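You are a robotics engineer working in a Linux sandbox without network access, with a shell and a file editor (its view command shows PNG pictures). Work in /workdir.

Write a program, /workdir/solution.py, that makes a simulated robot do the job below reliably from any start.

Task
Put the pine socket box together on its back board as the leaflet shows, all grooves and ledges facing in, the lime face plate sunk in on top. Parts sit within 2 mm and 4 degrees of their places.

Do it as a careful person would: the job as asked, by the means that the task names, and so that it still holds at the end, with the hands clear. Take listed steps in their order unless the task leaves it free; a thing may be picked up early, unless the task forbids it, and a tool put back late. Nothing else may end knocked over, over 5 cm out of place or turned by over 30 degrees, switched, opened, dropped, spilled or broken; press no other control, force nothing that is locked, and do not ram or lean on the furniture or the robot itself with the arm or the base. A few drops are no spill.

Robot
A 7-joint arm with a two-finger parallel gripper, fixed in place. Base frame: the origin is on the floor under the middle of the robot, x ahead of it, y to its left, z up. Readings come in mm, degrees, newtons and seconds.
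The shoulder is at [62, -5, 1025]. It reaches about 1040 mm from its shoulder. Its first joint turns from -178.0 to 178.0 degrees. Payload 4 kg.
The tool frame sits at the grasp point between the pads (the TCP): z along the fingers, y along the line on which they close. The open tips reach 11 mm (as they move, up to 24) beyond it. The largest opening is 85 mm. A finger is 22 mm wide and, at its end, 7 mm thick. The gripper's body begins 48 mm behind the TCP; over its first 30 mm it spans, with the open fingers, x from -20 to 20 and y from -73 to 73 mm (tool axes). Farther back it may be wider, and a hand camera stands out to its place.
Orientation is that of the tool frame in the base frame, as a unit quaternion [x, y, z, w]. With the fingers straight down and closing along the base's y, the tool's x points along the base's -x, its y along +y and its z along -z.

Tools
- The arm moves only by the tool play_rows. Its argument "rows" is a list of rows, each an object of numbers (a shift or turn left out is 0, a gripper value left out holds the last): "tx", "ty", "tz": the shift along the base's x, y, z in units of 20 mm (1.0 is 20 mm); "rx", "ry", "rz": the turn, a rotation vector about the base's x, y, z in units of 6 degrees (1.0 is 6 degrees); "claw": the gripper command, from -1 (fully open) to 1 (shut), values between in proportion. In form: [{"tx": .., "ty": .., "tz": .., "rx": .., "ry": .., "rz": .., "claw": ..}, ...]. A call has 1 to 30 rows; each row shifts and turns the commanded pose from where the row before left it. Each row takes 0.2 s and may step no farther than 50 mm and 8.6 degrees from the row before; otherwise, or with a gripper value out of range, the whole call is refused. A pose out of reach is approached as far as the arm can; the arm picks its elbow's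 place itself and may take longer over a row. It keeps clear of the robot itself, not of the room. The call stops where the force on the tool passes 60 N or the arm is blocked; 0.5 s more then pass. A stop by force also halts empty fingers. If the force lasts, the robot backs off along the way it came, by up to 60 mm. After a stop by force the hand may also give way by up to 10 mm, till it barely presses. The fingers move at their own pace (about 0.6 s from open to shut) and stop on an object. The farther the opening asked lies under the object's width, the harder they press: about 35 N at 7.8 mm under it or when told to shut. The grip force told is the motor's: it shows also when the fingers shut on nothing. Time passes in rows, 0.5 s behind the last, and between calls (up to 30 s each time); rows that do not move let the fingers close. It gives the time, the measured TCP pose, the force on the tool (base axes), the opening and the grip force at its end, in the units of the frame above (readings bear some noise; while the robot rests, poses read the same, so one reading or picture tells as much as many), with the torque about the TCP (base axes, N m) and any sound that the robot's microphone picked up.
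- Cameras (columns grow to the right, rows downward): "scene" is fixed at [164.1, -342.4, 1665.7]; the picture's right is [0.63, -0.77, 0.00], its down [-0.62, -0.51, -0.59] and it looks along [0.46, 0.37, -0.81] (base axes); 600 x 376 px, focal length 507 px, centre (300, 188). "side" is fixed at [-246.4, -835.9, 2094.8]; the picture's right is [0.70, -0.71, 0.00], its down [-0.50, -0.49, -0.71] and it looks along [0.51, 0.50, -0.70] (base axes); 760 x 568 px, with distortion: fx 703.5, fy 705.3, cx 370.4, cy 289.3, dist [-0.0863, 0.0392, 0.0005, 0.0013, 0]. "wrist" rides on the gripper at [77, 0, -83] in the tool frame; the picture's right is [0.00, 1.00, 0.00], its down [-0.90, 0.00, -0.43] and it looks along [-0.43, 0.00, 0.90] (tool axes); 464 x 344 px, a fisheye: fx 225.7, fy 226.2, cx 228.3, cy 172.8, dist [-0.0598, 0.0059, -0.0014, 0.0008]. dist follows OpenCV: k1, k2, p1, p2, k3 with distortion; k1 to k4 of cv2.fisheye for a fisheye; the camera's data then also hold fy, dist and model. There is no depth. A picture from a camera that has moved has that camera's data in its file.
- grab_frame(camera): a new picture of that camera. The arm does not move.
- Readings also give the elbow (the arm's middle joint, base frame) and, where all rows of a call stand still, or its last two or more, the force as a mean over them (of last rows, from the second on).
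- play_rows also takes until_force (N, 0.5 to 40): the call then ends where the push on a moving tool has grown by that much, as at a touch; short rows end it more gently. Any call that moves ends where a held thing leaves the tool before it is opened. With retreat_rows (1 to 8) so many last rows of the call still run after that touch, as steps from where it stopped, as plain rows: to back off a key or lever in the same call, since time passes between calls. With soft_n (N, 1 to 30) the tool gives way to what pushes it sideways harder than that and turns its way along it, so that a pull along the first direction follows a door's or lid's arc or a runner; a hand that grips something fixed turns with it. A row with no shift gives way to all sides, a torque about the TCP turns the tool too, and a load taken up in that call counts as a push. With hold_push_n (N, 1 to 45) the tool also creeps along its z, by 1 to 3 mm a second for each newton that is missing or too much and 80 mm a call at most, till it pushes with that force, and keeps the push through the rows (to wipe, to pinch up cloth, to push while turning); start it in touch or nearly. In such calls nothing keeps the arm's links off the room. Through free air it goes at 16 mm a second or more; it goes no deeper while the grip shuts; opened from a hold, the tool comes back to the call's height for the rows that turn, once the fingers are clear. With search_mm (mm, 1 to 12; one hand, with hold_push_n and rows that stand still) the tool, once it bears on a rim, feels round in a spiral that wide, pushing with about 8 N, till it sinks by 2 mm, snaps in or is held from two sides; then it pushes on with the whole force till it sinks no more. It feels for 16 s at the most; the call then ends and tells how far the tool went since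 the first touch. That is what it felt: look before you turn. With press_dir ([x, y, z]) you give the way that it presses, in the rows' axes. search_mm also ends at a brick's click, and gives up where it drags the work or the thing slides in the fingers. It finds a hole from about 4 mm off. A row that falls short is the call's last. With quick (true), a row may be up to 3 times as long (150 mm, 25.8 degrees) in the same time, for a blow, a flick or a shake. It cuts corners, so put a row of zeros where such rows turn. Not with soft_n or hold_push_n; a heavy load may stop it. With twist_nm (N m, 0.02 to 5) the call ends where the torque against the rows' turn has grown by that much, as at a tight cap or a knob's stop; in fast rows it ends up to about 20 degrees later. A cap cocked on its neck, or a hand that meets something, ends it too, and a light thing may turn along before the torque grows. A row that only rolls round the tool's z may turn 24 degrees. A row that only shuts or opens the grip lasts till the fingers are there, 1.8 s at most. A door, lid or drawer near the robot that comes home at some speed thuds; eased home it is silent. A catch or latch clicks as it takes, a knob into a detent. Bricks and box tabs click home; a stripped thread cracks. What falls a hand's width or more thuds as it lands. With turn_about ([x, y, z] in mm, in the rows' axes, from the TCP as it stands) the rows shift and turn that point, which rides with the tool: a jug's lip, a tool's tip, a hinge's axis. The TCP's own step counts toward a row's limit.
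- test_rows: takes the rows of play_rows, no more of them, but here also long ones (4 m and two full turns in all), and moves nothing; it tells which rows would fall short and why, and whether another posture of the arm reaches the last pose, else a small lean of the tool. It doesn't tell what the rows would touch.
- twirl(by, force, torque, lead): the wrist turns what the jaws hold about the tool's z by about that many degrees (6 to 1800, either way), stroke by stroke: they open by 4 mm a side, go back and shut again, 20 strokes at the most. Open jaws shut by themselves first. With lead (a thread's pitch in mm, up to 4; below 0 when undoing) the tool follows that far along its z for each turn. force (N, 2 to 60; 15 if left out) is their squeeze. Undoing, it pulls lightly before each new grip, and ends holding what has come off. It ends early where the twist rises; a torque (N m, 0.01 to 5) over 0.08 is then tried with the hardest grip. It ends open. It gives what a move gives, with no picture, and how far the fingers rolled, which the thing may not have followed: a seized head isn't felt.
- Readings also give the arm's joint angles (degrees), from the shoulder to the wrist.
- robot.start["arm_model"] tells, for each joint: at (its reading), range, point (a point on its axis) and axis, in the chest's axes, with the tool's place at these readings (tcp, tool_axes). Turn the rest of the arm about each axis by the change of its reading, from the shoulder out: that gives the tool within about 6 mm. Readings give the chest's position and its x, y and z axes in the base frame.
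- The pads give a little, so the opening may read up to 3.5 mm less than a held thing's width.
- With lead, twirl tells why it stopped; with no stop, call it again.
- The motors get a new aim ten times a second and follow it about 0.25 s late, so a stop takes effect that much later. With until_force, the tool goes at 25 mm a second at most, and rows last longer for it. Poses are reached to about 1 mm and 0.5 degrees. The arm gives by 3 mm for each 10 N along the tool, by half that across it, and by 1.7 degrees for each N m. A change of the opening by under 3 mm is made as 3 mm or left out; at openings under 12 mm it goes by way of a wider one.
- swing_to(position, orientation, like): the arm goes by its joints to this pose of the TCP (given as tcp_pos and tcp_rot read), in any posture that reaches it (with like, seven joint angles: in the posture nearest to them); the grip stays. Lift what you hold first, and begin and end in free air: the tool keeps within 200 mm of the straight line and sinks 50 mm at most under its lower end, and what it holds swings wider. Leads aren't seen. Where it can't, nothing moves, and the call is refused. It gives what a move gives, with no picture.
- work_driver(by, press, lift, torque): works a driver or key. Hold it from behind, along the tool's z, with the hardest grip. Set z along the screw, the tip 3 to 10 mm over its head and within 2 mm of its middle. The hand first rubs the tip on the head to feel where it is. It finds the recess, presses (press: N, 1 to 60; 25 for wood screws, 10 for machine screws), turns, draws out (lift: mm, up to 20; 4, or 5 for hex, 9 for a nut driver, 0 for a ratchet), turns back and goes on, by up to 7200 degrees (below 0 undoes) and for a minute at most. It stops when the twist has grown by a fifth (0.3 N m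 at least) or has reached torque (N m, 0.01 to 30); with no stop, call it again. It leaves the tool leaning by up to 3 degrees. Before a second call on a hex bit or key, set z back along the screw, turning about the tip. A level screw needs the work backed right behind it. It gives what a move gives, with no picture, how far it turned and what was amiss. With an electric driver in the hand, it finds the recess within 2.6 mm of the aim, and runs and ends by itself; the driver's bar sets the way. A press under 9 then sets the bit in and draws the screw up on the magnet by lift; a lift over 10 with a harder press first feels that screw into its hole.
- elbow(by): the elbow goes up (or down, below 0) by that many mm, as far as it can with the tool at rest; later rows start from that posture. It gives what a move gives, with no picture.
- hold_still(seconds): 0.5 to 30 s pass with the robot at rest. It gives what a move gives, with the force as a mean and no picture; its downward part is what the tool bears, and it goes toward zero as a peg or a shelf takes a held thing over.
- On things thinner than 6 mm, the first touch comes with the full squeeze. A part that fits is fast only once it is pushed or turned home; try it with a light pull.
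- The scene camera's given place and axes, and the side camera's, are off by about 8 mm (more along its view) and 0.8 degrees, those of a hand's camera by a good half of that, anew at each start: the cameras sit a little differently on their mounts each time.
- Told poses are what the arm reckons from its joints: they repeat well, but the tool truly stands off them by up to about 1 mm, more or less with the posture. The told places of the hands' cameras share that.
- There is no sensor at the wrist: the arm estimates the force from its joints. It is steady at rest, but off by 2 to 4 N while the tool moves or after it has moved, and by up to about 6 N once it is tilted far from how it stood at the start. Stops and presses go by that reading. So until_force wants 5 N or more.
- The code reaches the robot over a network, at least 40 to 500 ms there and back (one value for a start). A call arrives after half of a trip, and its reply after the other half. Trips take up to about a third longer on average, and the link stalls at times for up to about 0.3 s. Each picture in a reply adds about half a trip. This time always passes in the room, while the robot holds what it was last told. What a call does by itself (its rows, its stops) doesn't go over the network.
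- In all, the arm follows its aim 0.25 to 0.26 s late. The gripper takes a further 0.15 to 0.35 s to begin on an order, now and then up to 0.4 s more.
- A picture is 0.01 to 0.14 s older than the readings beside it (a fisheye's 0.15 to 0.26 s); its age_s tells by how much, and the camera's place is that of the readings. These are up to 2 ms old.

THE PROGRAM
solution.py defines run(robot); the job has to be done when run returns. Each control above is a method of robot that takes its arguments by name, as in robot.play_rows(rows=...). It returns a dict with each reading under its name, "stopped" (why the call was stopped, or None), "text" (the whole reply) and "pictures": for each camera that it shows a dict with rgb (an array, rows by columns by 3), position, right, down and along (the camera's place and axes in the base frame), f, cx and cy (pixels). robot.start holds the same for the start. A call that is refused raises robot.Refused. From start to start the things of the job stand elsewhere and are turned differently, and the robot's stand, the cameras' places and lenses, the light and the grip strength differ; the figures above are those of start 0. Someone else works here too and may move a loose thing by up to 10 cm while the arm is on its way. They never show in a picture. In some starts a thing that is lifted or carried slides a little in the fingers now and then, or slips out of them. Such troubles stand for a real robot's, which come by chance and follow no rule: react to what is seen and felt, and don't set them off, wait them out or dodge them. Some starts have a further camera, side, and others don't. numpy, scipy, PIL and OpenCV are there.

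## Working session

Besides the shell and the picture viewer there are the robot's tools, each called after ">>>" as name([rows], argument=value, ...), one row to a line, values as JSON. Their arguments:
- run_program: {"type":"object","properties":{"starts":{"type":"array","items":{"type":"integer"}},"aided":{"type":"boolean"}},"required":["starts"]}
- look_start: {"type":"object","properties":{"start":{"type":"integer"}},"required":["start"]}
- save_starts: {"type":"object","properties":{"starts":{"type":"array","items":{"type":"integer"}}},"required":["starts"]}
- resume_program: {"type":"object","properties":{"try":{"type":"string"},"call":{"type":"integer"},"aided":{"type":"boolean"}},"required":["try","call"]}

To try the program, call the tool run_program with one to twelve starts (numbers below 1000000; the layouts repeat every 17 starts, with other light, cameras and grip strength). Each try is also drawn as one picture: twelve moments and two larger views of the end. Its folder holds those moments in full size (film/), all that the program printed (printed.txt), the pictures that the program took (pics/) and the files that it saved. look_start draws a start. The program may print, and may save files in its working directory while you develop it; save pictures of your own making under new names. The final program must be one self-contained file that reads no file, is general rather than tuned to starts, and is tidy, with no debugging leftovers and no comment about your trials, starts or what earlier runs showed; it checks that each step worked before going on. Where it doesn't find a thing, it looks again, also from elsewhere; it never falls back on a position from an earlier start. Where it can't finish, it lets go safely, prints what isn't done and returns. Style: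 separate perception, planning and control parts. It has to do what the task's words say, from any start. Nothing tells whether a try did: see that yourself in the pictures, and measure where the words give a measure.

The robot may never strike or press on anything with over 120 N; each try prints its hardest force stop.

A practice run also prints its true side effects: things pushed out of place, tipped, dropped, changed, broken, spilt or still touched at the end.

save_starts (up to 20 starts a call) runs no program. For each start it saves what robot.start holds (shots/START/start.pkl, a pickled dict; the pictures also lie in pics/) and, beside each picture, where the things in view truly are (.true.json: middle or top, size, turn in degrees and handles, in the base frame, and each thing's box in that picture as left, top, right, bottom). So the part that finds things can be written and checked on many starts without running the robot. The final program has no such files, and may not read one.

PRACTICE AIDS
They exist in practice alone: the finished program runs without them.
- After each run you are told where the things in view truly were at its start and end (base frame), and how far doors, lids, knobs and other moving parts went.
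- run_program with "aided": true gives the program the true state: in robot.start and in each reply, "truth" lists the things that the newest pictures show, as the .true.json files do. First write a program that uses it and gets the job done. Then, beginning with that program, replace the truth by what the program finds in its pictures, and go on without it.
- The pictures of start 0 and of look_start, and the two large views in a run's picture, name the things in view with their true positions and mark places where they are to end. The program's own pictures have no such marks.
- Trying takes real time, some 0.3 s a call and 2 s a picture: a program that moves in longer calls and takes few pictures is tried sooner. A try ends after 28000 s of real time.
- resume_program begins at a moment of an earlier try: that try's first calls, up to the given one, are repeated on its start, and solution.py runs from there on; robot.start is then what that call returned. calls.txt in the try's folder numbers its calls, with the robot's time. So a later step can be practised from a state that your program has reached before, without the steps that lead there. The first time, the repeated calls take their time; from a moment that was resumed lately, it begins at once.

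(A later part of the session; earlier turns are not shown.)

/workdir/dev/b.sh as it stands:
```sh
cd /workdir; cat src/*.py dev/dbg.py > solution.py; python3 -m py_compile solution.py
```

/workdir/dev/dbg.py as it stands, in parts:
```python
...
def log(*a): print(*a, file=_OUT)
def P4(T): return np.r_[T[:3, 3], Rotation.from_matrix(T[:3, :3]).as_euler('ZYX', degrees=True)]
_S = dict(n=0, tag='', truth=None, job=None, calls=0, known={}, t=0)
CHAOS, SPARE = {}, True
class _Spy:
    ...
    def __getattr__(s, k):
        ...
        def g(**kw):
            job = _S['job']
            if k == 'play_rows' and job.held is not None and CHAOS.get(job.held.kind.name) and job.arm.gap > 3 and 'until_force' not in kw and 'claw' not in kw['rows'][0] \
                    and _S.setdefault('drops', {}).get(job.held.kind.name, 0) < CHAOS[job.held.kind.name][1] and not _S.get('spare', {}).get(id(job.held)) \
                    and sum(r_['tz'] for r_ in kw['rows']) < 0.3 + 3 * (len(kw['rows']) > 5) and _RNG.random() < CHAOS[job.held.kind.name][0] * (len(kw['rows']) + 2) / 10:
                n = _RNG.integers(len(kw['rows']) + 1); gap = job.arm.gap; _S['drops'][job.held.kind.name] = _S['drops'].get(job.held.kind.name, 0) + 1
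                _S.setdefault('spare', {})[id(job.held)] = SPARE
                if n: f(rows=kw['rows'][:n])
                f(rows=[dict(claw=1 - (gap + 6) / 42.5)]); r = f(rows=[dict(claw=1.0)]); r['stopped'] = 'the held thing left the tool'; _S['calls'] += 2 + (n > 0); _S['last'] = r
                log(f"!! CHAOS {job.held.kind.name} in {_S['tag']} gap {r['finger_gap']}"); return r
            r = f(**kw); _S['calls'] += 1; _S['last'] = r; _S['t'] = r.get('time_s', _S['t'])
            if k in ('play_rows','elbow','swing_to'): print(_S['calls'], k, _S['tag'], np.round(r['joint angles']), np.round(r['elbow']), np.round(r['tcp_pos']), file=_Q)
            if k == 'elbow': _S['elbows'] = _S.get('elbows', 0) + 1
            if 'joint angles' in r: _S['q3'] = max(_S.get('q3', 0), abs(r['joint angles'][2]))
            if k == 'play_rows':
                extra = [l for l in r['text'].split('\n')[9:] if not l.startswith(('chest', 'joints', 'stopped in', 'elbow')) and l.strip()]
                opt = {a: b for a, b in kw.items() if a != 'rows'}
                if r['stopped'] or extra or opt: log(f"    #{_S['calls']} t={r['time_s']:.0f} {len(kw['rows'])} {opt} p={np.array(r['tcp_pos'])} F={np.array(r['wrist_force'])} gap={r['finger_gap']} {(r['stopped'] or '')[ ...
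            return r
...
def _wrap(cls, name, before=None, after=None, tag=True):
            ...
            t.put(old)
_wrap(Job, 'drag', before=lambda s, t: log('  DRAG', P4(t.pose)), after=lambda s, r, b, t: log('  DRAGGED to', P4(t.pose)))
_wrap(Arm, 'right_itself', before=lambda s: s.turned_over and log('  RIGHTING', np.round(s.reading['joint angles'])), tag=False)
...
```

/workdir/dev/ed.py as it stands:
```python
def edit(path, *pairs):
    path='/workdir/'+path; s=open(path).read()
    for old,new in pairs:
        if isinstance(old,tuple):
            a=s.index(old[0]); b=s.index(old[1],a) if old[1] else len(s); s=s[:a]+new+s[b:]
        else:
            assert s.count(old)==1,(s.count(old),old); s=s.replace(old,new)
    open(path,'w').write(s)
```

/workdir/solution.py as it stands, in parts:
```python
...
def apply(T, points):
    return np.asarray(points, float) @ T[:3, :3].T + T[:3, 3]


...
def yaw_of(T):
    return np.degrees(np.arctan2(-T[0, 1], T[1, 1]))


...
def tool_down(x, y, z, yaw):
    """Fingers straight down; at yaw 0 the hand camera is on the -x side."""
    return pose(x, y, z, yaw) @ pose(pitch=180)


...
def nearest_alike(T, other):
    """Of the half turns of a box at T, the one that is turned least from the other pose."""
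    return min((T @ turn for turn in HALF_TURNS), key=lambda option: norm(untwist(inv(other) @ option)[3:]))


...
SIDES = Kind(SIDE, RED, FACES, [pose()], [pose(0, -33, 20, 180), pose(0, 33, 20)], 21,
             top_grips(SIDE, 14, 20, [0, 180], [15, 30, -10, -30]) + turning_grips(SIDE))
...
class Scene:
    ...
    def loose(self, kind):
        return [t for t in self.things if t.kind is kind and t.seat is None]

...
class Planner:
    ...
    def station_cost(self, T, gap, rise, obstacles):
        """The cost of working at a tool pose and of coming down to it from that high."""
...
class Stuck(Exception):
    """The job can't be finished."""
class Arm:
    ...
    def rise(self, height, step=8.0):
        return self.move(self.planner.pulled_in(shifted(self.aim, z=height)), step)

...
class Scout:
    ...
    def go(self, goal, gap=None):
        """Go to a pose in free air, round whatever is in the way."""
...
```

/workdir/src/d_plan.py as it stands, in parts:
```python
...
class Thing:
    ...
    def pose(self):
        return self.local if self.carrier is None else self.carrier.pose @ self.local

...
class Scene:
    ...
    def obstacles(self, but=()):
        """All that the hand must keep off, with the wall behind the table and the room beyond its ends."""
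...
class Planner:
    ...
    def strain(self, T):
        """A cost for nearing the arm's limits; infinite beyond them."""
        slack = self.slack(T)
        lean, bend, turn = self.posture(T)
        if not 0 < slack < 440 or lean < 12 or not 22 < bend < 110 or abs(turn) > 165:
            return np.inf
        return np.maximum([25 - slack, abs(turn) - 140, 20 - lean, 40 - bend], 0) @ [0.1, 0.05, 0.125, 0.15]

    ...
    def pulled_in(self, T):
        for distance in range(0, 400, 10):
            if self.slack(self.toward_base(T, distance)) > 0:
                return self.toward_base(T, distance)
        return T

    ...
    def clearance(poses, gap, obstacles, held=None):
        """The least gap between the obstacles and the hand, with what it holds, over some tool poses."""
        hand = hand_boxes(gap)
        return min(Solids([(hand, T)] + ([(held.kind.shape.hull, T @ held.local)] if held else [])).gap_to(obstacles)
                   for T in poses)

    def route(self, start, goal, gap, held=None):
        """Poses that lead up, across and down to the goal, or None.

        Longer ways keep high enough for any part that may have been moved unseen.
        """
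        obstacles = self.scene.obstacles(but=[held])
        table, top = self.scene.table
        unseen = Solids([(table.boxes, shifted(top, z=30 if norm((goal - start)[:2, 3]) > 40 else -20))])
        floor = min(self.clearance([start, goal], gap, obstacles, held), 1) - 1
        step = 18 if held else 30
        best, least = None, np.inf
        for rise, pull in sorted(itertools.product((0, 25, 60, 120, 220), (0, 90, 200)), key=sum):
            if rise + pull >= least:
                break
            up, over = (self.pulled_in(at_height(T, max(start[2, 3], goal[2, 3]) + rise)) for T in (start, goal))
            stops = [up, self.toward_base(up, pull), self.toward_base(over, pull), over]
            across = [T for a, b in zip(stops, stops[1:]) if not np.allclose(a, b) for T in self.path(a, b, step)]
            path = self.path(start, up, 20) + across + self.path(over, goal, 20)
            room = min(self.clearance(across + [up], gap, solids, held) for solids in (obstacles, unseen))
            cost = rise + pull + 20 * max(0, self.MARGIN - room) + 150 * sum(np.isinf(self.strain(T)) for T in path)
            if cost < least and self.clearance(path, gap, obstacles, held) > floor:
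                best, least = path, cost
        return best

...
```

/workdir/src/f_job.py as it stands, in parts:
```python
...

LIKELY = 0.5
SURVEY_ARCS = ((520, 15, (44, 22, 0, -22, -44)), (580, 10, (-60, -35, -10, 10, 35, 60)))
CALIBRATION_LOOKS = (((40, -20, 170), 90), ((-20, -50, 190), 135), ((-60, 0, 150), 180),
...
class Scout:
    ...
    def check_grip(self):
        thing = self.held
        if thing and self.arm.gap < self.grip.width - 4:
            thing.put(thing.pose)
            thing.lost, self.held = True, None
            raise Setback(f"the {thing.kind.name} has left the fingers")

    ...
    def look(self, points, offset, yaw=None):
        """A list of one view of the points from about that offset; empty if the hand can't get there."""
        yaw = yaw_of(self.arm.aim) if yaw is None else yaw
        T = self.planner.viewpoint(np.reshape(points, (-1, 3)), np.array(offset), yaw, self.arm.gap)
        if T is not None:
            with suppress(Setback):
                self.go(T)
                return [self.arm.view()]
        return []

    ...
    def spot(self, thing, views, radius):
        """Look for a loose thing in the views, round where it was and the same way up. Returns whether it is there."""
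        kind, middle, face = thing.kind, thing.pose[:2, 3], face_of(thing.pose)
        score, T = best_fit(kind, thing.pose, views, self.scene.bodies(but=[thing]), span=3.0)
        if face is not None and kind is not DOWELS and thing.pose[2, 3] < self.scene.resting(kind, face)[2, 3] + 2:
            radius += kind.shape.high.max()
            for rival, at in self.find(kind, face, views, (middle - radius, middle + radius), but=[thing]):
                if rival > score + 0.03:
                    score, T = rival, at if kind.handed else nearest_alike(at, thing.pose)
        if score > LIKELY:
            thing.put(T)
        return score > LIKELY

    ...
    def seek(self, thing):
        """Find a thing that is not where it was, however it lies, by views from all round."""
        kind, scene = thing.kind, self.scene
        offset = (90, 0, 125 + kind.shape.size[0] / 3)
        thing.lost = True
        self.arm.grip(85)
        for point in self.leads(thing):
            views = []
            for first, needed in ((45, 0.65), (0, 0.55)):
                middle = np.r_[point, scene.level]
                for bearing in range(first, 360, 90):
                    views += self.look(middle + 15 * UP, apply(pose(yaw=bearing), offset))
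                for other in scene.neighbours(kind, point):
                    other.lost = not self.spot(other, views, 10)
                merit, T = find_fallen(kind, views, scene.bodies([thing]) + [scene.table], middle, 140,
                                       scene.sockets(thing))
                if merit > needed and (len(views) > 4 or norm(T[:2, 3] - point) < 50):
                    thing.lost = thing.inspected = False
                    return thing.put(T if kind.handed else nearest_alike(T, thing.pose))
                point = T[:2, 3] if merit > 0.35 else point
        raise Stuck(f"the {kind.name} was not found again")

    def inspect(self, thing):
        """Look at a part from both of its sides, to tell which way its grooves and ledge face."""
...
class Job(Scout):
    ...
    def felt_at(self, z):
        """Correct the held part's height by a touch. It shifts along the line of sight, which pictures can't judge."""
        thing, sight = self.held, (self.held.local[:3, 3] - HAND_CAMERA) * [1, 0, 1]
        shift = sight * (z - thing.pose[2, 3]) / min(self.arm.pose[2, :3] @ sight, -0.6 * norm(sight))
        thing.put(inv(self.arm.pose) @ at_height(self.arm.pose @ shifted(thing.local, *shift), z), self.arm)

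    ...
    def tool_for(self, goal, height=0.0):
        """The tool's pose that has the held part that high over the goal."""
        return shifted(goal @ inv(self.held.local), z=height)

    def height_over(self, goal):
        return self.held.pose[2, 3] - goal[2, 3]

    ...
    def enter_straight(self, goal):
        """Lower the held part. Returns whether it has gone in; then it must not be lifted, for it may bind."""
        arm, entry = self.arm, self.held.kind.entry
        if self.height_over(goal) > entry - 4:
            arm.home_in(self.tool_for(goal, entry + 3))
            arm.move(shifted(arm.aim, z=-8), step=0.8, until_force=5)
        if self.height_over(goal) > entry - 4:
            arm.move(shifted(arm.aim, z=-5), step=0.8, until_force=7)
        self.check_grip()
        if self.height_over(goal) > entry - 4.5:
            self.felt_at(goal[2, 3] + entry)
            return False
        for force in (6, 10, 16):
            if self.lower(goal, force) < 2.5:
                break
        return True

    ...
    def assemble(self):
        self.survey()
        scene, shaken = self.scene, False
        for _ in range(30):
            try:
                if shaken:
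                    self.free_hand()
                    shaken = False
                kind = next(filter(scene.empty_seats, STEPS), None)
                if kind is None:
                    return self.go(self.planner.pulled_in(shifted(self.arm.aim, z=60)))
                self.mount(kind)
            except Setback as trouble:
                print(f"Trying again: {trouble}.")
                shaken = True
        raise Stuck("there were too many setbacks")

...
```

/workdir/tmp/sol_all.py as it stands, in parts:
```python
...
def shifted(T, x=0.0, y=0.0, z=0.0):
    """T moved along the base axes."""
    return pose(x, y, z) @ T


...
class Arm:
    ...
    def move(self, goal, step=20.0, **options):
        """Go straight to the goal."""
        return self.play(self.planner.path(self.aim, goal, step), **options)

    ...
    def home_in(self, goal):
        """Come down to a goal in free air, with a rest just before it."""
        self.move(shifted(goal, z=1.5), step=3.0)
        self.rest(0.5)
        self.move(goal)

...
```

```bash
cd /workdir/dev; python3 - <<'E'
from ed import edit
edit('src/d_plan.py',
('''            cost = rise + pull + 20 * max(0, self.MARGIN - room) + 150 * sum(np.isinf(self.strain(T)) for T in path)
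''','''            cost = (rise + pull + 20 * max(0, self.MARGIN - room) + 300 * max(0, 8 - room)
                    + 150 * sum(np.isinf(self.strain(T)) for T in path))
'''))
edit('src/f_job.py',
(('''        if self.height_over(goal) > entry - 4:
            arm.home_in''','''        for force in (6, 10, 16):'''),'''        arm.home_in(self.tool_for(goal, entry + 3))
        touches = 0
        while self.height_over(goal) > entry - 4.5:
            if touches == 2:
                self.felt_at(goal[2, 3] + entry)
                return False
            touches += bool(arm.move(shifted(arm.aim, z=-8), step=0.8, until_force=5 + 2 * touches))
            self.check_grip()
'''),
('''        thing.inspected = False

    # ---- putting''','''        thing.inspected = False
        back = self.planner.pulled_in(self.arm.aim @ pose(z=-50))
        if self.planner.clearance([back], self.arm.gap, self.scene.obstacles()) > 8:
            self.arm.move(back, step=10)

    # ---- putting'''))
E
grep -n -E "pick #|SETDOWN|!!|thud|DRAG" ../runs/023_start59/log.txt | sed -n 22,60p | cut -c1-130
```

```text
242:  SETDOWN [ 528.  -318.   746.4  180.     0.   -90. ]
250:!! Setback #688 v128 t=1520 the long side could not be turned for its seat
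257:  pick #698 cost 1.6 w14/38 low False final True at [ 634.93 -399.94  783.44  168.79    8.01    0.06]
279:  pick #749 cost 16.2 w40/54 low False final False at [ 513.01 -317.59  765.29 -179.72   45.      0.01]
283:  SETDOWN [ 488.  -338.   849.4  -90.   -90.     0. ]
318:  pick #904 cost 16.3 w40/54 low False final False at [ 598.39 -337.8   765.28 -179.51   45.01    0.01]
322:  SETDOWN [ 488.  -338.   849.4  180.    90.     0. ]
337:  pick #979 cost 14.0 w40/54 low False final False at [ 476.74 -440.38  774.83   83.96   51.14   -0.22]
341:  SETDOWN [ 488.  -358.   849.4  -90.   -90.     0. ]
380:  pick #1155 cost 16.0 w40/54 low False final False at [ 597.42 -357.65  765.28 -178.97   45.01   -0.01]
384:  SETDOWN [ 488.  -338.   849.4  180.    90.     0. ]
399:  pick #1235 cost 14.1 w40/54 low False final False at [ 515.63 -451.91  773.88   98.43   49.94   -0.03]
403:  SETDOWN [ 488.  -358.   849.4  -90.   -90.     0. ]
426:  pick #1343 cost 15.9 w40/54 low False final False at [ 597.21 -356.49  765.29 -178.57   45.     -0.01]
430:  SETDOWN [ 488.  -338.   849.4  180.    90.     0. ]
443:!! Setback #1408 v270 t=3427 the long side could not be turned for its seat
448:  pick #1418 cost 13.9 w40/54 low False final False at [ 477.84 -443.21  775.18   84.22   50.29   -0.16]
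452:  SETDOWN [ 488.  -358.   849.4  -90.   -90.     0. ]
460:    #1458 t=3545 13 {} p=[ 403.4 -259.8  961.9] F=[ 1.3 -1.   0.6] gap=38.2  ['heard: thud, thud']
471:!! Stuck #1584 v312 t=3873 the long side was not found again
```

```bash
cd /workdir/dev; python3 - <<'E'
from ed import edit
edit('dev/dbg.py',
('''_wrap(Job, 'drag', before''','''TOPPLE = {}
def _topple(s, kind):
    if not TOPPLE.get(kind.name): return
    TOPPLE[kind.name] -= 1; opts = []
    for t in s.scene.loose(kind):
        for side in (1, -1):
            for yaw in (0, 180):
                T = tool_down(*apply(t.pose, (0, side * 20, 0))[:2], s.scene.level + 54, yaw_of(t.pose) + yaw)
                E = shifted(T, *(-side * 36 * t.pose[:3, 1]))
                if np.isfinite(s.planner.station_cost(T, 0, 50, s.scene.obstacles()) + s.planner.strain(E)): opts.append((t, T, E))
    if not opts: return
    t, T, E = opts[_RNG.integers(len(opts))]; log('!! CHAOS topple', kind.name, P4(t.pose))
    s.go(shifted(T, z=50), gap=0); s.arm.move(T, step=8); s.arm.move(E, step=4); s.arm.rise(60); t.lost = True
_wrap(Job, 'mount', before=_topple)
_wrap(Job, 'drag', before'''))
E
cd ..; sh dev/b.sh; cat >> solution.py <<'E'
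TOPPLE = {'long side': 1}
STEPS = (SIDES,)
E
```

```text
(no output)
```

>>> run_program(starts=[59,64,65,66,67,68], aided=true)

```text
start 59: the program ran to its end; ended at 27977 s after 10524 calls; force stops 0; side effects: sb switch was pushed out of place; sb switch was pushed out of place; sb blank was pushed out of place; picture: runs/024_start59/film.png
truly, at the start (base frame, mm): dowel middle [498.0, -33.0, 759.0], turned -86.0 degrees; dowel middle [501.0, -73.0, 759.0], turned -86.0 degrees; dowel middle [503.0, -113.0, 759.0], turned -86.0 degrees; dowel middle [506.0, -153.0, 759.0], turned -86.0 degrees; long side middle [623.0, -395.0, 760.0], turned -13.0 degrees; end piece middle [424.0, 16.0, 760.0], turned 29.0 degrees; long side middle [646.0, -298.0, 760.0], turned 6.0 degrees; end piece middle [539.0, 64.0, 760.0], turned -75.0 degrees; lime face plate middle [521.0, 288.0, 754.0], turned -97.0 degrees; socket box leaflet middle [707.0, 233.0, 873.0], turned -90.0 degrees; dowel block middle [502.0, -93.0, 746.0], turned -86.0 degrees; plate rest middle [521.0, 288.0, 746.0], turned -97.0 degrees; back board middle [620.0, -125.0, 749.0], turned -90.0 degrees
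truly, at the end (base frame, mm): dowel middle [498.0, -33.0, 759.0], turned -86.0 degrees; dowel middle [500.0, -73.0, 759.0], turned -86.0 degrees; dowel middle [503.0, -113.0, 759.0], turned -86.0 degrees; dowel middle [504.0, -152.0, 759.0], turned -86.0 degrees; long side middle [654.0, -124.0, 775.0], turned -90.0 degrees; end piece middle [424.0, 16.0, 760.0], turned 29.0 degrees; long side middle [613.0, -361.0, 747.0], turned 0.0 degrees; end piece middle [539.0, 64.0, 760.0], turned -75.0 degrees; lime face plate middle [521.0, 288.0, 754.0], turned -97.0 degrees; back board middle [620.0, -125.0, 749.0], turned -90.0 degrees; dowel block middle [502.0, -93.0, 746.0], turned -86.0 degrees; clip-in blank middle [642.0, -563.0, 748.0], turned 173.0 degrees; clip-in switch middle [550.0, -617.0, 750.0], turned -90.0 degrees; clip-in switch middle [360.0, -552.0, 750.0], turned -85.0 degrees; clip-in switch middle [453.0, -632.0, 750.0], turned -17.0 degrees
truly, parts that move: brown carton right top flap turns from 90 (shut) to 0 (open) degrees: -0 at the start, -0 to -0 on the way, -0 at the end
Trying again: the long side has left the fingers.
Trying again: the long side could not be turned for its seat.
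Trying again: the long side has left the fingers.
Trying again: the long side could not be turned for its seat.
Trying again: the long side has left the fingers.
Trying again: the long side could not be turned for its seat.
Trying again: the long side could not be turned for its seat.
Trying again: the long side could not be turned for its seat.
Trying again: the long side could not be turned for its seat.
Trying again: the long side has left the fingers.
Trying again: the long side could not be turned for its seat.
Trying again: the long side has left the fingers.
Trying again: the long side has left the fingers.
Trying again: the long side has left the fingers.
Trying again: the long side has left the fingers.
Trying again: the long side could not be turned for its seat.
Trying again: the long side has left the fingers.
Trying again: the long side has left the fingers.
Trying again: the long side has left the fingers.
Trying again: the long side has left the fingers.
Trying again: the long side could not be turned for its seat.
Trying again: the long side could not be turned for its seat.
Trying again: the long side has left the fingers.
Trying again: the long side does not stay where it is seen.
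Trying again: the long side does not stay where it is seen.
Trying again: the long side has left the fingers.
Trying again: the long side does not stay where it is seen.
Trying again: the long side does not stay where it is seen.
Trying again: the long side does not stay where it is seen.
Not finished: there were too many setbacks. Not mounted: 1 x long side.

start 64: the program ran to its end; ended at 1072 s after 476 calls; force stops 0; side effects: sb blank tipped; sb blank was pushed out of place; sb switch was pushed out of place; picture: runs/024_start64/film.png
truly, at the start (base frame, mm): dowel middle [583.0, -28.0, 759.0], turned -107.0 degrees; dowel middle [571.0, -66.0, 759.0], turned -107.0 degrees; dowel middle [548.0, -143.0, 759.0], turned -107.0 degrees; long side middle [774.0, -290.0, 760.0], turned 174.0 degrees; end piece middle [630.0, 44.0, 760.0], turned 176.0 degrees; long side middle [629.0, -392.0, 760.0], turned -28.0 degrees; end piece middle [556.0, 80.0, 760.0], turned -85.0 degrees; lime face plate middle [602.0, 262.0, 754.0], turned -70.0 degrees; clip-in switch middle [460.0, -502.0, 750.0], turned -85.0 degrees; dowel block middle [566.0, -85.0, 746.0], turned -107.0 degrees; clip-in switch middle [555.0, -502.0, 750.0], turned -93.0 degrees; clip-in switch middle [460.0, -567.0, 750.0], turned -87.0 degrees
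truly, at the end (base frame, mm): dowel middle [583.0, -28.0, 759.0], turned -107.0 degrees; dowel middle [571.0, -66.0, 759.0], turned -107.0 degrees; dowel middle [548.0, -143.0, 759.0], turned -107.0 degrees; long side middle [688.0, -75.0, 775.0], turned 90.0 degrees; end piece middle [630.0, 44.0, 760.0], turned 176.0 degrees; long side middle [753.0, -75.0, 775.0], turned -90.0 degrees; end piece middle [556.0, 80.0, 760.0], turned -85.0 degrees; lime face plate middle [602.0, 262.0, 754.0], turned -70.0 degrees; dowel block middle [566.0, -85.0, 746.0], turned -107.0 degrees; back board middle [720.0, -75.0, 749.0], turned -90.0 degrees; plate rest middle [602.0, 262.0, 746.0], turned -70.0 degrees; socket box leaflet middle [818.0, 285.0, 873.0], turned -95.0 degrees
truly, parts that move: brown carton right top flap turns from 90 (shut) to 0 (open) degrees: -0 at the start, -0 to -0 on the way, -0 at the end

start 65: the program ran to its end; ended at 15037 s after 4516 calls; force stops 0; side effects: sb switch tipped; sb switch was pushed out of place; sb switch was pushed out of place; sb blank was pushed out of place; picture: runs/024_start65/film.png
truly, at the start (base frame, mm): dowel middle [476.0, -69.0, 759.0], turned -100.0 degrees; long side middle [532.0, -187.0, 760.0], turned -18.0 degrees; end piece middle [445.0, 351.0, 760.0], turned -139.0 degrees; long side middle [574.0, -298.0, 760.0], turned -27.0 degrees; end piece middle [450.0, 130.0, 760.0], turned -24.0 degrees; lime face plate middle [547.0, 332.0, 754.0], turned -73.0 degrees; back board middle [620.0, 25.0, 749.0], turned -90.0 degrees; dowel block middle [486.0, -10.0, 746.0], turned -100.0 degrees; plate rest middle [547.0, 332.0, 746.0], turned -73.0 degrees; socket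 box leaflet middle [731.0, 385.0, 873.0], turned -90.0 degrees
truly, at the end (base frame, mm): dowel middle [490.0, 10.0, 759.0], turned -100.0 degrees; dowel middle [483.0, -29.0, 759.0], turned -100.0 degrees; dowel middle [476.0, -69.0, 759.0], turned -100.0 degrees; long side middle [632.0, -229.0, 747.0], turned -7.0 degrees; end piece middle [445.0, 351.0, 760.0], turned -139.0 degrees; long side middle [653.0, 25.0, 775.0], turned -90.0 degrees; end piece middle [450.0, 130.0, 760.0], turned -24.0 degrees; lime face plate middle [547.0, 332.0, 754.0], turned -73.0 degrees; clip-in blank middle [603.0, -415.0, 748.0], turned -130.0 degrees; back board middle [620.0, 25.0, 749.0], turned -90.0 degrees; dowel block middle [486.0, -10.0, 746.0], turned -100.0 degrees; clip-in switch middle [580.0, -477.0, 750.0], turned -107.0 degrees; clip-in switch middle [408.0, -446.0, 750.0], turned -179.0 degrees; clip-in switch middle [354.0, -400.0, 750.0], turned -89.0 degrees; clip-in switch middle [438.0, -495.0, 770.0], turned -131.0 degrees; clip-in switch middle [356.0, -469.0, 750.0], turned -87.0 degrees
truly, parts that move: brown carton right top flap turns from 90 (shut) to 0 (open) degrees: -0 at the start, -0 to -0 on the way, -0 at the end
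Trying again: the long side has left the fingers.
Trying again: the long side does not stay where it is seen.
Trying again: the long side does not stay where it is seen.
Trying again: the long side does not stay where it is seen.
Trying again: the long side does not stay where it is seen.
Trying again: the long side does not stay where it is seen.
Trying again: the long side does not stay where it is seen.
Trying again: the long side does not stay where it is seen.
Trying again: the long side does not stay where it is seen.
Trying again: the long side does not stay where it is seen.
Trying again: the long side does not stay where it is seen.
Trying again: the long side does not stay where it is seen.
Trying again: the long side does not stay where it is seen.
Trying again: the long side does not stay where it is seen.
Trying again: the long side does not stay where it is seen.
Trying again: the long side does not stay where it is seen.
Trying again: the long side does not stay where it is seen.
Trying again: the long side does not stay where it is seen.
Trying again: the long side does not stay where it is seen.
Trying again: the long side does not stay where it is seen.
Trying again: the long side does not stay where it is seen.
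Trying again: the long side does not stay where it is seen.
Trying again: the long side does not stay where it is seen.
Trying again: the long side does not stay where it is seen.
Trying again: the long side does not stay where it is seen.
Trying again: the long side does not stay where it is seen.
Trying again: the long side does not stay where it is seen.
Trying again: the long side does not stay where it is seen.
Trying again: the long side does not stay where it is seen.
Not finished: there were too many setbacks. Not mounted: 1 x long side.

start 66: the program ran to its end; ended at 13302 s after 4091 calls; force stops 0; side effects: none; picture: runs/024_start66/film.png
truly, at the start (base frame, mm): dowel middle [481.0, -125.0, 759.0], turned -74.0 degrees; dowel middle [492.0, -164.0, 759.0], turned -74.0 degrees; dowel middle [503.0, -202.0, 759.0], turned -74.0 degrees; dowel middle [514.0, -241.0, 759.0], turned -74.0 degrees; long side middle [669.0, -329.0, 760.0], turned -5.0 degrees; end piece middle [502.0, 79.0, 760.0], turned -8.0 degrees; long side middle [517.0, -409.0, 760.0], turned -20.0 degrees; end piece middle [463.0, 170.0, 760.0], turned -59.0 degrees; lime face plate middle [545.0, 270.0, 754.0], turned -92.0 degrees; clip-in switch middle [360.0, -552.0, 750.0], turned -85.0 degrees; clip-in switch middle [455.0, -552.0, 750.0], turned -93.0 degrees; clip-in switch middle [360.0, -617.0, 750.0], turned -87.0 degrees; clip-in switch middle [455.0, -617.0, 750.0], turned -96.0 degrees; clip-in blank middle [550.0, -552.0, 748.0], turned -86.0 degrees; dowel block middle [497.0, -183.0, 746.0], turned -74.0 degrees; clip-in switch middle [550.0, -617.0, 750.0], turned -90.0 degrees
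truly, at the end (base frame, mm): dowel middle [481.0, -125.0, 759.0], turned -74.0 degrees; dowel middle [492.0, -164.0, 759.0], turned -74.0 degrees; dowel middle [503.0, -202.0, 759.0], turned -74.0 degrees; dowel middle [514.0, -241.0, 759.0], turned -74.0 degrees; long side middle [653.0, -124.0, 775.0], turned -90.0 degrees; end piece middle [502.0, 79.0, 760.0], turned -8.0 degrees; long side middle [523.0, -392.0, 747.0], turned -20.0 degrees; end piece middle [463.0, 170.0, 760.0], turned -59.0 degrees; lime face plate middle [545.0, 270.0, 754.0], turned -92.0 degrees; clip-in blank middle [550.0, -552.0, 748.0], turned -86.0 degrees; clip-in switch middle [455.0, -552.0, 750.0], turned -93.0 degrees; dowel block middle [497.0, -183.0, 746.0], turned -74.0 degrees; clip-in switch middle [550.0, -617.0, 750.0], turned -90.0 degrees; clip-in switch middle [360.0, -552.0, 750.0], turned -85.0 degrees; clip-in switch middle [455.0, -617.0, 750.0], turned -96.0 degrees; clip-in switch middle [360.0, -617.0, 750.0], turned -87.0 degrees
truly, parts that move: brown carton right top flap turns from 90 (shut) to 0 (open) degrees: -0 at the start, -0 to -0 on the way, -0 at the end
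Trying again: the long side does not stay where it is seen.
Trying again: the long side does not stay where it is seen.
Trying again: the long side does not stay where it is seen.
Trying again: the long side does not stay where it is seen.
Trying again: the long side does not stay where it is seen.
Trying again: the long side does not stay where it is seen.
Trying again: the long side does not stay where it is seen.
Trying again: the long side does not stay where it is seen.
Trying again: the long side does not stay where it is seen.
Trying again: the long side does not stay where it is seen.
Trying again: the long side does not stay where it is seen.
Trying again: the long side does not stay where it is seen.
Trying again: the long side does not stay where it is seen.
Trying again: the long side does not stay where it is seen.
Trying again: the long side does not stay where it is seen.
Trying again: the long side does not stay where it is seen.
Trying again: the long side does not stay where it is seen.
Trying again: the long side does not stay where it is seen.
Trying again: the long side does not stay where it is seen.
Trying again: the long side does not stay where it is seen.
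Trying again: the long side does not stay where it is seen.
Trying again: the long side does not stay where it is seen.
Trying again: the long side does not stay where it is seen.
Trying again: the long side does not stay where it is seen.
Trying again: the long side does not stay where it is seen.
Trying again: the long side does not stay where it is seen.
Trying again: the long side does not stay where it is seen.
Trying again: the long side does not stay where it is seen.
Trying again: the long side does not stay where it is seen.
Not finished: there were too many setbacks. Not mounted: 1 x long side.

start 67: the program ran to its end; ended at 1238 s after 546 calls; force stops 0; side effects: sb switch tipped; sb switch was pushed out of place; sb blank was pushed out of place; picture: runs/024_start67/film.png
truly, at the start (base frame, mm): dowel middle [492.0, -10.0, 759.0], turned -79.0 degrees; dowel middle [500.0, -49.0, 759.0], turned -79.0 degrees; dowel middle [507.0, -88.0, 759.0], turned -79.0 degrees; dowel middle [515.0, -127.0, 759.0], turned -79.0 degrees; long side middle [608.0, -199.0, 760.0], turned 177.0 degrees; end piece middle [577.0, 100.0, 760.0], turned -175.0 degrees; long side middle [633.0, -318.0, 760.0], turned 28.0 degrees; end piece middle [584.0, -25.0, 760.0], turned -155.0 degrees; lime face plate middle [603.0, 273.0, 754.0], turned -81.0 degrees; dowel block middle [503.0, -68.0, 746.0], turned -79.0 degrees; back board middle [670.0, -25.0, 749.0], turned -90.0 degrees; plate rest middle [603.0, 273.0, 746.0], turned -81.0 degrees
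truly, at the end (base frame, mm): dowel middle [492.0, -9.0, 759.0], turned -79.0 degrees; dowel middle [500.0, -49.0, 759.0], turned -79.0 degrees; dowel middle [507.0, -88.0, 759.0], turned -79.0 degrees; dowel middle [515.0, -127.0, 759.0], turned -79.0 degrees; long side middle [704.0, -26.0, 775.0], turned -90.0 degrees; end piece middle [577.0, 100.0, 760.0], turned -175.0 degrees; long side middle [637.0, -25.0, 775.0], turned 90.0 degrees; end piece middle [584.0, -25.0, 760.0], turned -155.0 degrees; lime face plate middle [603.0, 273.0, 754.0], turned -81.0 degrees; back board middle [670.0, -25.0, 749.0], turned -90.0 degrees; dowel block middle [503.0, -68.0, 746.0], turned -79.0 degrees; plate rest middle [603.0, 273.0, 746.0], turned -81.0 degrees; socket box leaflet middle [781.0, 335.0, 873.0], turned -90.0 degrees
truly, parts that move: brown carton right top flap turns from 90 (shut) to 0 (open) degrees: -0 at the start, -0 to -0 on the way, -0 at the end

start 68: the program ran to its end; ended at 15639 s after 4752 calls; force stops 0; side effects: none; picture: runs/024_start68/film.png
truly, at the start (base frame, mm): dowel middle [510.0, 25.0, 759.0], turned -95.0 degrees; dowel middle [507.0, -15.0, 759.0], turned -95.0 degrees; dowel middle [504.0, -54.0, 759.0], turned -95.0 degrees; dowel middle [501.0, -94.0, 759.0], turned -95.0 degrees; long side middle [597.0, -189.0, 760.0], turned 166.0 degrees; end piece middle [495.0, 217.0, 760.0], turned 52.0 degrees; long side middle [692.0, -267.0, 760.0], turned 7.0 degrees; end piece middle [647.0, 363.0, 760.0], turned -159.0 degrees; lime face plate middle [580.0, 345.0, 754.0], turned -90.0 degrees; plate rest middle [580.0, 345.0, 746.0], turned -90.0 degrees
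truly, at the end (base frame, mm): dowel middle [510.0, 26.0, 759.0], turned -80.0 degrees; dowel middle [507.0, -14.0, 759.0], turned -96.0 degrees; dowel middle [504.0, -54.0, 759.0], turned -95.0 degrees; dowel middle [498.0, -94.0, 759.0], turned -95.0 degrees; long side middle [542.0, -150.0, 747.0], turned 89.0 degrees; end piece middle [495.0, 217.0, 760.0], turned 52.0 degrees; long side middle [637.0, -25.0, 775.0], turned 90.0 degrees; end piece middle [647.0, 363.0, 760.0], turned -159.0 degrees; lime face plate middle [580.0, 345.0, 754.0], turned -90.0 degrees; dowel block middle [505.0, -34.0, 746.0], turned -95.0 degrees; clip-in switch middle [410.0, -452.0, 750.0], turned -85.0 degrees; back board middle [670.0, -25.0, 749.0], turned -90.0 degrees; clip-in switch middle [505.0, -452.0, 750.0], turned -93.0 degrees; clip-in blank middle [600.0, -452.0, 748.0], turned -86.0 degrees; clip-in switch middle [410.0, -517.0, 750.0], turned -87.0 degrees; clip-in switch middle [505.0, -517.0, 750.0], turned -96.0 degrees
truly, parts that move: brown carton right top flap turns from 90 (shut) to 0 (open) degrees: -0 at the start, -0 to -0 on the way, -0 at the end
Trying again: the long side does not stay where it is seen.
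Trying again: the long side does not stay where it is seen.
Trying again: the long side does not stay where it is seen.
Trying again: the long side does not stay where it is seen.
Trying again: the long side does not stay where it is seen.
Trying again: the long side does not stay where it is seen.
Trying again: the long side does not stay where it is seen.
Trying again: the long side does not stay where it is seen.
Trying again: the long side does not stay where it is seen.
Trying again: the long side does not stay where it is seen.
Trying again: the long side does not stay where it is seen.
Trying again: the long side does not stay where it is seen.
Trying again: the long side does not stay where it is seen.
Trying again: the long side does not stay where it is seen.
Trying again: the long side does not stay where it is seen.
Trying again: the long side does not stay where it is seen.
Trying again: the long side does not stay where it is seen.
Trying again: the long side does not stay where it is seen.
Trying again: the long side does not stay where it is seen.
Trying again: the long side does not stay where it is seen.
Trying again: the long side does not stay where it is seen.
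Trying again: the long side does not stay where it is seen.
Trying again: the long side does not stay where it is seen.
Trying again: the long side does not stay where it is seen.
Trying again: the long side does not stay where it is seen.
Trying again: the long side does not stay where it is seen.
Trying again: the long side does not stay where it is seen.
Trying again: the long side does not stay where it is seen.
Trying again: the long side does not stay where it is seen.
Not finished: there were too many setbacks. Not mounted: 1 x long side.
```

```bash
cd /workdir; du -sh runs; for s in 66 65 68; do echo == $s; awk '/CHAOS topple/{f=1} f' runs/024_start$s/log.txt | grep -v -E "^    find|home_in|  box|hold v" | head -60 | tail -32 | cut -c1-170 | grep -E "spot|pick|SEEK|FOUND|!!|SETD|thud" | tail -12; done
```

```text
6.4G	runs
== 66
  spot long side True moved [-0.15  0.    0.02 -0.01] | true-mine [-0.01 -0.73  1.1 ] yaw -90.2 tilt 90
  spot long side True moved [ 0.32 -0.   -0.05 -0.01] | true-mine [-0.33 -0.66  1.1 ] yaw -57.1 tilt 90
  spot long side True moved [-0.39  0.    0.03 -0.01] | true-mine [ 0.02 -0.83  1.1 ] yaw -87.2 tilt 90
  spot long side True moved [ 0.31 -0.   -0.02 -0.  ] | true-mine [-0.28 -0.73  1.1 ] yaw -14.0 tilt 90
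  spot long side True moved [-0.17 -0.   -0.22 -0.  ] | true-mine [-0.05 -0.59  1.1 ] yaw -96.8 tilt 90
  spot long side True moved [ 0.21 -0.   -0.23  0.01] | true-mine [-0.32 -0.73  1.1 ] yaw 77.4 tilt 90
  spot long side True moved [-0.22 -0.   -0.43  0.01] | true-mine [ 0.03 -0.4   1.1 ] yaw -87.0 tilt 90
  spot long side True moved [ 0.12 -0.   -0.3  -0.  ] | true-mine [-0.18 -0.64  1.1 ] yaw 17.4 tilt 90
  spot long side True moved [-0.34  0.    0.03 -0.  ] | true-mine [ 0.12 -0.79  1.1 ] yaw 61.9 tilt 90
  spot long side True moved [0.42 0.   0.08 0.  ] | true-mine [-0.25 -0.57  1.1 ] yaw 19.6 tilt 90
  spot long side True moved [-0.16 -0.   -0.05  0.  ] | true-mine [-0.08 -0.58  1.1 ] yaw -96.8 tilt 90
  spot long side True moved [ 0.22 -0.   -0.08 -0.  ] | true-mine [-0.31 -0.58  1.1 ] yaw -74.8 tilt 90
== 65
  spot long side True moved [-2.08 -1.79 -1.41  0.09] | true-mine [-0.74 -2.13 -0.44] yaw 9.4 tilt 90
  spot long side True moved [-2.32  0.99 -0.96  0.09] | true-mine [-0.11 -2.85 -2.52] yaw -44.0 tilt 90
  spot long side True moved [-0.15  0.    0.22  0.  ] | true-mine [-0.35 -2.97 -2.52] yaw -44.1 tilt 90
  pick #262 cost 16.5 w40/54 low False final False at [ 545.49 -335.37  768.47   81.66   44.75   -0.37]
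  SETDOWN [ 488.   -246.    854.86  180.     90.      0.  ]
  spot long side False moved [ 0. -0.  0.  0.] | true-mine [  15.92 -138.79 -107.86] yaw -86.1 tilt 90
  SEEK long side #296 v62
  FOUND [ 503.2  -363.93  751.31   93.64    0.15   96.38] | true-mine [  0.8  -16.07  -4.31] yaw 179.0 tilt 90
  spot long side True moved [-17.06  -1.57   0.78   0.17] | true-mine [-0.88  0.93 -2.71] yaw -179.3 tilt 90
  spot long side True moved [ 1.44  1.74 -1.39 -0.45] | true-mine [ 0.19 -0.55 -3.01] yaw 71.5 tilt 90
  spot long side True moved [-0.56  0.02  0.15  0.09] | true-mine [-0.   -0.   -3.03] yaw 133.1 tilt 90
  pick #342 cost 28.1 w40/54 low False final False at [ 500.9  -327.33  773.43  -86.32  -22.89   -0.39]
== 68
  spot long side True moved [  -0.41   -0.     -0.18 -180.  ] | true-mine [-0.18  0.34  0.2 ] yaw 112.7 tilt 90
  spot long side True moved [-0.46  0.    0.27  0.  ] | true-mine [ 0.09 -0.12  0.2 ] yaw 100.6 tilt 90
  spot long side True moved [ -0.26   0.     0.12 179.99] | true-mine [0.08 0.17 0.2 ] yaw -90.5 tilt 90
  spot long side True moved [-0.32 -0.    0.17  0.  ] | true-mine [ 0.25 -0.15  0.2 ] yaw -77.6 tilt 90
  spot long side True moved [  -0.22   -0.     -0.16 -180.  ] | true-mine [-0.01  0.04  0.2 ] yaw -100.3 tilt 90
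  spot long side True moved [-0.37 -0.    0.32  0.  ] | true-mine [ 0.31 -0.33  0.2 ] yaw 2.4 tilt 90
  spot long side True moved [ -0.6    0.    -0.24 180.  ] | true-mine [-0.1   0.28  0.2 ] yaw 156.6 tilt 90
  spot long side True moved [-0.44 -0.    0.44  0.  ] | true-mine [ 0.33 -0.16  0.2 ] yaw 50.3 tilt 90
  spot long side True moved [ -0.2   -0.    -0.22 180.  ] | true-mine [-0.13  0.05  0.2 ] yaw -96.4 tilt 90
  spot long side True moved [-0.27 -0.    0.3   0.  ] | true-mine [ 0.17 -0.23  0.2 ] yaw -93.2 tilt 90
  spot long side True moved [  -0.35   -0.     -0.15 -180.  ] | true-mine [-0.2   0.14  0.2 ] yaw -2.7 tilt 90
  spot long side True moved [-0.26  0.    0.25  0.  ] | true-mine [ 0.05 -0.12  0.2 ] yaw 57.0 tilt 90
```

```bash
cd /workdir; for s in 64 67; do echo == $s; awk '/CHAOS topple/{f=1} f' runs/024_start$s/log.txt | grep -E "pick|SEEK|FOUND|!!|SETD|thud|spot.*False|RIGHT" | cut -c1-170; done; echo == 59;  awk '/CHAOS topple/{f=1} f' runs/024_start59/log.txt | grep -E "pick|FOUND|!!|SETD|thud|spot.*False|RIGHT" | cut -c1-170 | head -30
```

```text
== 64
!! CHAOS topple long side [ 628.   -393.06  759.6   -28.5     0.     -0.01]
  SEEK long side #70 v16
  FOUND [ 619.27 -410.11  746.6   -28.6    -0.     90.  ] | true-mine [0.73 1.11 0.4 ] yaw -6.6 tilt 90
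  pick #107 cost 3.1 w14/38 low False final True at [ 759.72 -289.73  783.24  173.43   15.99   -0.  ]
  pick #145 cost 31.2 w40/54 low False final False at [ 580.1  -388.43  764.08  151.29   -0.01    0.  ]
  SETDOWN [ 588.  -290.   746.6  -90.     0.    90. ]
  pick #184 cost 20.1 w40/54 low False final False at [ 587.91 -275.9   765.49   90.     45.     -0.01]
  SETDOWN [ 628.  -350.   849.6   90.    90.     0. ]
  spot long side False moved [ 0. -0.  0.  0.] | true-mine [ 125.73   14.08 -102.6 ] yaw 96.9 tilt 90
  SEEK long side #224 v46
  FOUND [ 752.44 -338.61  746.6     5.91   -0.     90.  ] | true-mine [0.56 1.61 0.4 ] yaw 59.0 tilt 90
  pick #271 cost 21.7 w40/54 low False final False at [ 736.22 -340.3   765.48 -174.02   45.02    0.  ]
  SETDOWN [ 588.  -290.   849.6    0.   -90.     0. ]
  spot long side False moved [0. 0. 0. 0.] | true-mine [  33.03 -134.65 -102.6 ] yaw -84.2 tilt 90
  SEEK long side #303 v63
  FOUND [ 619.57 -424.13  748.28   96.4     0.12  -99.35] | true-mine [ 2.43  1.13 -1.28] yaw 0.4 tilt 90
  pick #350 cost 20.2 w40/54 low False final False at [ 619.78 -409.31  765.72   96.01   44.45   -0.66]
  SETDOWN [ 628.  -350.   849.6  180.    90.     0. ]
  pick #396 cost 11.1 w14/38 low False final False at [ 611.34 -348.49  866.72   -0.8   -44.97   -0.03]
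  SETDOWN [ 588.  -290.   759.6  -90.     0.     0. ]
  pick #443 cost 1.7 w14/38 low False final True at [ 588.24 -273.22  783.79  -90.32    0.      0.  ]
== 67
!! CHAOS topple long side [ 608.86 -198.33  759.    177.38   -0.      0.  ]
  SEEK long side #69 v16
  FOUND [ 609.17 -174.37  746.     -1.88    0.     90.  ] | true-mine [ 0.83 -1.63  1.  ] yaw -7.1 tilt 90
  pick #109 cost 1.0 w14/38 low False final True at [ 620.44 -324.01  783.18   28.57    0.     -0.02]
  pick #149 cost 28.2 w40/54 low False final False at [ 573.16 -173.07  769.76  178.06  -22.51    0.  ]
  SETDOWN [ 619.81 -259.23  746.    180.      0.     90.  ]
  RIGHTING [-51.  45. -19. 112.  58. -18. -19.]
  pick #195 cost 17.9 w40/54 low False final False at [ 604.85 -259.43  764.89 -179.88   45.      0.01]
  RIGHTING [-44.  48.  -7. 112.  56. -27. -19.]
  SETDOWN [ 539.82 -259.64  849.      0.    -90.      0.  ]
  RIGHTING [-47.  49. -12. 112.  52. -25. -14.]
  spot long side False moved [ 0.  0. -0. -0.] | true-mine [  39.41 -127.1  -102.  ] yaw -86.2 tilt 90
  SEEK long side #240 v45
  FOUND [ 580.78 -384.97  746.    -85.81    0.    -90.  ] | true-mine [-0.78 -1.03  1.  ] yaw -14.1 tilt 90
  pick #283 cost 21.2 w40/54 low False final False at [ 579.37 -369.77  764.89   94.16   44.98   -0.01]
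  SETDOWN [ 539.92 -279.64  849.    180.     90.      0.  ]
  spot long side False moved [ 0. -0.  0.  0.] | true-mine [   6.51 -135.91 -102.  ] yaw -84.1 tilt 90
  SEEK long side #318 v62
  FOUND [ 547.65 -413.85  746.     96.11    0.     90.  ] | true-mine [-0.65 -1.15  1.  ] yaw 152.8 tilt 90
  pick #366 cost 30.2 w40/54 low False final False at [ 538.9  -332.3   763.48  -84.      0.01   -0.  ]
  SETDOWN [ 619.92 -279.23  746.    180.      0.     90.  ]
  RIGHTING [-51.  45. -15. 110.  67. -21. -27.]
  pick #415 cost 17.8 w40/54 low False final False at [ 604.25 -280.2   764.89  179.82   45.      0.  ]
  RIGHTING [-54.  51. -19. 109.  55. -20. -12.]
  SETDOWN [ 539.82 -259.64  849.      0.    -90.      0.  ]
  RIGHTING [-51.  50. -14. 110.  57. -23. -16.]
  RIGHTING [ 34.  56.  63. 100. 174. -37. -75.]
  RIGHTING [ 43.  62.  82.  98. 153. -48. -56.]
  pick #499 cost 6.4 w14/38 low False final True at [ 523.75 -256.87  866.1     2.88  -44.98    0.04]
== 59
!! CHAOS topple long side [ 646.61 -298.38  759.3     5.69   -0.     -0.01]
  FOUND [ 644.67 -282.14  749.77 -174.7     0.29 -103.08] | true-mine [ 0.33  2.14 -2.77] yaw 1.0 tilt 90
  pick #122 cost 1.6 w14/38 low False final True at [ 635.24 -398.13  783.35  166.69    8.      0.04]
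  pick #201 cost 26.9 w40/54 low False final False at [ 717.89 -273.63  770.05 -174.76   22.49    0.01]
  SETDOWN [ 568.  -362.   746.3   45.    -0.   -90. ]
!! Setback #212 v48 t=534 the long side has left the fingers
  FOUND [ 652.95 -282.54  744.83    6.86   -0.11   84.82] | true-mine [0.05 0.54 2.17] yaw -1.1 tilt 90
  pick #275 cost 26.1 w40/54 low False final False at [ 696.41 -276.74  763.76 -173.16   -0.01   -0.  ]
  SETDOWN [ 568.  -362.   746.3   45.    -0.   -90. ]
  pick #315 cost 15.0 w40/54 low False final False at [ 579.22 -351.47  765.19   44.74   45.      0.  ]
  SETDOWN [ 488.  -362.   849.3  -90.   -90.     0. ]
  spot long side False moved [0. 0. 0. 0.] | true-mine [ 126.33    1.6  -102.31] yaw 90.8 tilt 90
  FOUND [ 611.86 -360.76  746.3     0.81    0.    -90.  ] | true-mine [ 0.14 -0.24  0.7 ] yaw -122.6 tilt 90
  pick #441 cost 15.8 w40/54 low False final False at [ 596.19 -360.94  765.19 -179.07   45.      0.  ]
  SETDOWN [ 488.  -362.   849.3  180.    90.     0. ]
  spot long side False moved [0. 0. 0. 0.] | true-mine [  39.07 -126.18 -102.31] yaw -81.2 tilt 90
  FOUND [ 527.12 -488.38  746.3    98.79   -0.     90.  ] | true-mine [-0.12  0.38  0.7 ] yaw -167.8 tilt 90
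  pick #518 cost 15.7 w40/54 low False final False at [ 524.3  -473.35  765.19   98.78   45.01   -0.01]
  SETDOWN [ 488.  -362.   849.3    0.   -90.     0. ]
  spot long side False moved [-0.  0.  0. -0.] | true-mine [   2.01 -126.63 -102.31] yaw -90.2 tilt 90
  FOUND [ 489.69 -488.65  746.3   -89.54    0.     90.  ] | true-mine [0.31 0.65 0.7 ] yaw 178.4 tilt 90
  RIGHTING [ -17.   50.   22.   97. -116.  -25.   62.]
  pick #608 cost 15.1 w40/54 low False final False at [ 489.46 -473.53  765.19   90.52   45.     -0.01]
  SETDOWN [ 488.  -362.   849.3   90.    90.     0. ]
  spot long side False moved [0. 0. 0. 0.] | true-mine [ 123.48   -4.66 -102.31] yaw 88.3 tilt 90
  FOUND [ 610.25 -367.29  746.3    -2.11   -0.     90.  ] | true-mine [-0.25  0.29  0.7 ] yaw 159.0 tilt 90
  pick #688 cost 16.1 w40/54 low False final False at [ 594.99 -366.59  765.19  177.91   45.01    0.  ]
  SETDOWN [ 488.  -362.   849.3    0.   -90.     0. ]
  spot long side False moved [ 0.  0. -0. -0.] | true-mine [  -1.53 -127.79 -102.3 ] yaw -89.1 tilt 90
  FOUND [ 486.14 -488.36  746.3   -89.25    0.     90.  ] | true-mine [-0.14  0.36  0.7 ] yaw 168.7 tilt 90
```

```bash
cd /workdir; rm -rf runs/024_start*/pics runs/024_start6[568]/views.pkl runs/024_start59/views.pkl runs/024_start6[568]/v*.jpg runs/024_start59/v[1-9]*.jpg; du -sh runs; cd dev; python3 - <<'E'
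from ed import edit
edit('src/f_job.py',
('''score, T = rival, at if kind.handed else nearest_alike(at, thing.pose)''','''score, T = rival, nearest_alike(at, thing.pose)'''),
('''        yaw = yaw_of(self.arm.aim) if yaw is None else yaw
''','''        if self.arm.reading["time_s"] > PATIENCE:
            raise Stuck("the job takes too long")
        yaw = yaw_of(self.arm.aim) if yaw is None else yaw
'''),
('''LIKELY = 0.5
''','''LIKELY = 0.5       # the likeness from which a thing counts as seen
PATIENCE = 3600.0  # seconds after which the job is given up
'''),
('''        for _ in range(30):
            try:''','''        for _ in range(24):
            try:'''))
edit('dev/dbg.py',
('''            job = _S['job']
''','''            job = _S['job']
            if _time.time() - _T0 > LIMIT: raise Exception('dev time limit')
'''),
('''CHAOS, SPARE = {}, True''','''CHAOS, SPARE, LIMIT, _T0 = {}, True, 1500, _time.time()'''))
E
cd ..; awk 'length>120{print FILENAME": "FNR}' src/*.py; python3 -m pyflakes --version 2>&1 | head -1; cat src/*.py > solution.py; python3 - <<'E'
import ast,re,collections
s=open('/workdir/solution.py').read(); t=ast.parse(s)
names=[n.name for n in ast.walk(t) if isinstance(n,(ast.FunctionDef,ast.ClassDef))]+[x.id for n in t.body if isinstance(n,ast.Assign) for tg in n.targets for x in ast.walk(tg) if isinstance(x,ast.Name)]+[a.asname or a.name for n in t.body if isinstance(n,(ast.Import,ast.ImportFrom)) for a in n.names]
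print([n for n in set(names) if len(re.findall(r'\b'+n+r'\b',s))<2])
E
grep -n -E "release|down " runs/024_start67/log.txt | head -8 | cut -c1-120; awk '$1>=224 && $1<=236' runs/024_start67/q.txt | cut -c1-130; sed -n 226,236p runs/024_start67/calls.txt
```

```text
3.0G	runs
python3.13: No module named pyflakes
['__post_init__']
36:  down -1.0 [ 0.   -0.53 -1.03 -0.26  0.65  0.15]
38:  release [ 0.   32.47 18.97 -0.26  0.65  0.15] [ 1.  -1.7  0.7]
54:  down 0.0 [ 0.24  0.03 -0.32  0.29 -0.07  0.03]
55:  release [-235.67   50.92   -8.17   89.67   -0.3    89.99] [ 1.  -1.1  1.2]
73:  down 0.0 [ 0.05  0.82 -0.77  0.26  0.02  0.15]
74:  release [-234.74  129.87   94.83   -6.42  -89.78  -83.68] [ 2.  -1.2  0.7]
95:  down -0.2 [ 0.16 -0.28 -0.57  0.09  0.   -0.14]
96:  release [-254.93  130.06   94.82  178.81   89.95   88.93] [ 1.3 -1.1 -0.1]
225 play_rows set_down [-12.  43. -15.  98.  67.  63.  46.] [ 340.  -65. 1332.] [ 540. -240.  874.]
228 play_rows set_down [-11.  44. -14.  98.  67.  63.  45.] [ 343.  -63. 1330.] [ 540. -238.  871.]
229 play_rows set_down [-12.  45. -15.  98.  68.  64.  44.] [ 347.  -67. 1325.] [ 540. -239.  866.]
230 play_rows release [-12.  45. -15.  99.  68.  63.  44.] [ 347.  -67. 1325.] [ 540. -239.  866.]
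231 play_rows release [-12.  45. -15.  99.  68.  63.  44.] [ 347.  -67. 1325.] [ 540. -239.  866.]
232 play_rows release [-12.  42. -16.  98.  66.  65.  48.] [ 330.  -66. 1341.] [ 540. -238.  896.]
233 play_rows set_down [-10.  38. -18.  96.  62.  70.  50.] [ 314.  -48. 1357.] [ 540. -203.  932.]
234 play_rows inspect [-59.  37. -34.  75.  20.  74. 115.] [ 183. -216. 1365.] [ 461. -336.  971.]
235 elbow inspect [-43.  32.  -5.  76.   3.  72. 128.] [ 221. -158. 1380.] [ 461. -335.  971.]
226 518.1 s hold_still
227 518.1 s grab_frame
228 519.8 s play_rows
229 521.9 s play_rows
230 522.7 s play_rows
231 523.9 s play_rows
232 525.3 s play_rows
233 527.1 s play_rows
234 529.7 s play_rows
235 531.5 s elbow
236 533.1 s hold_still
```

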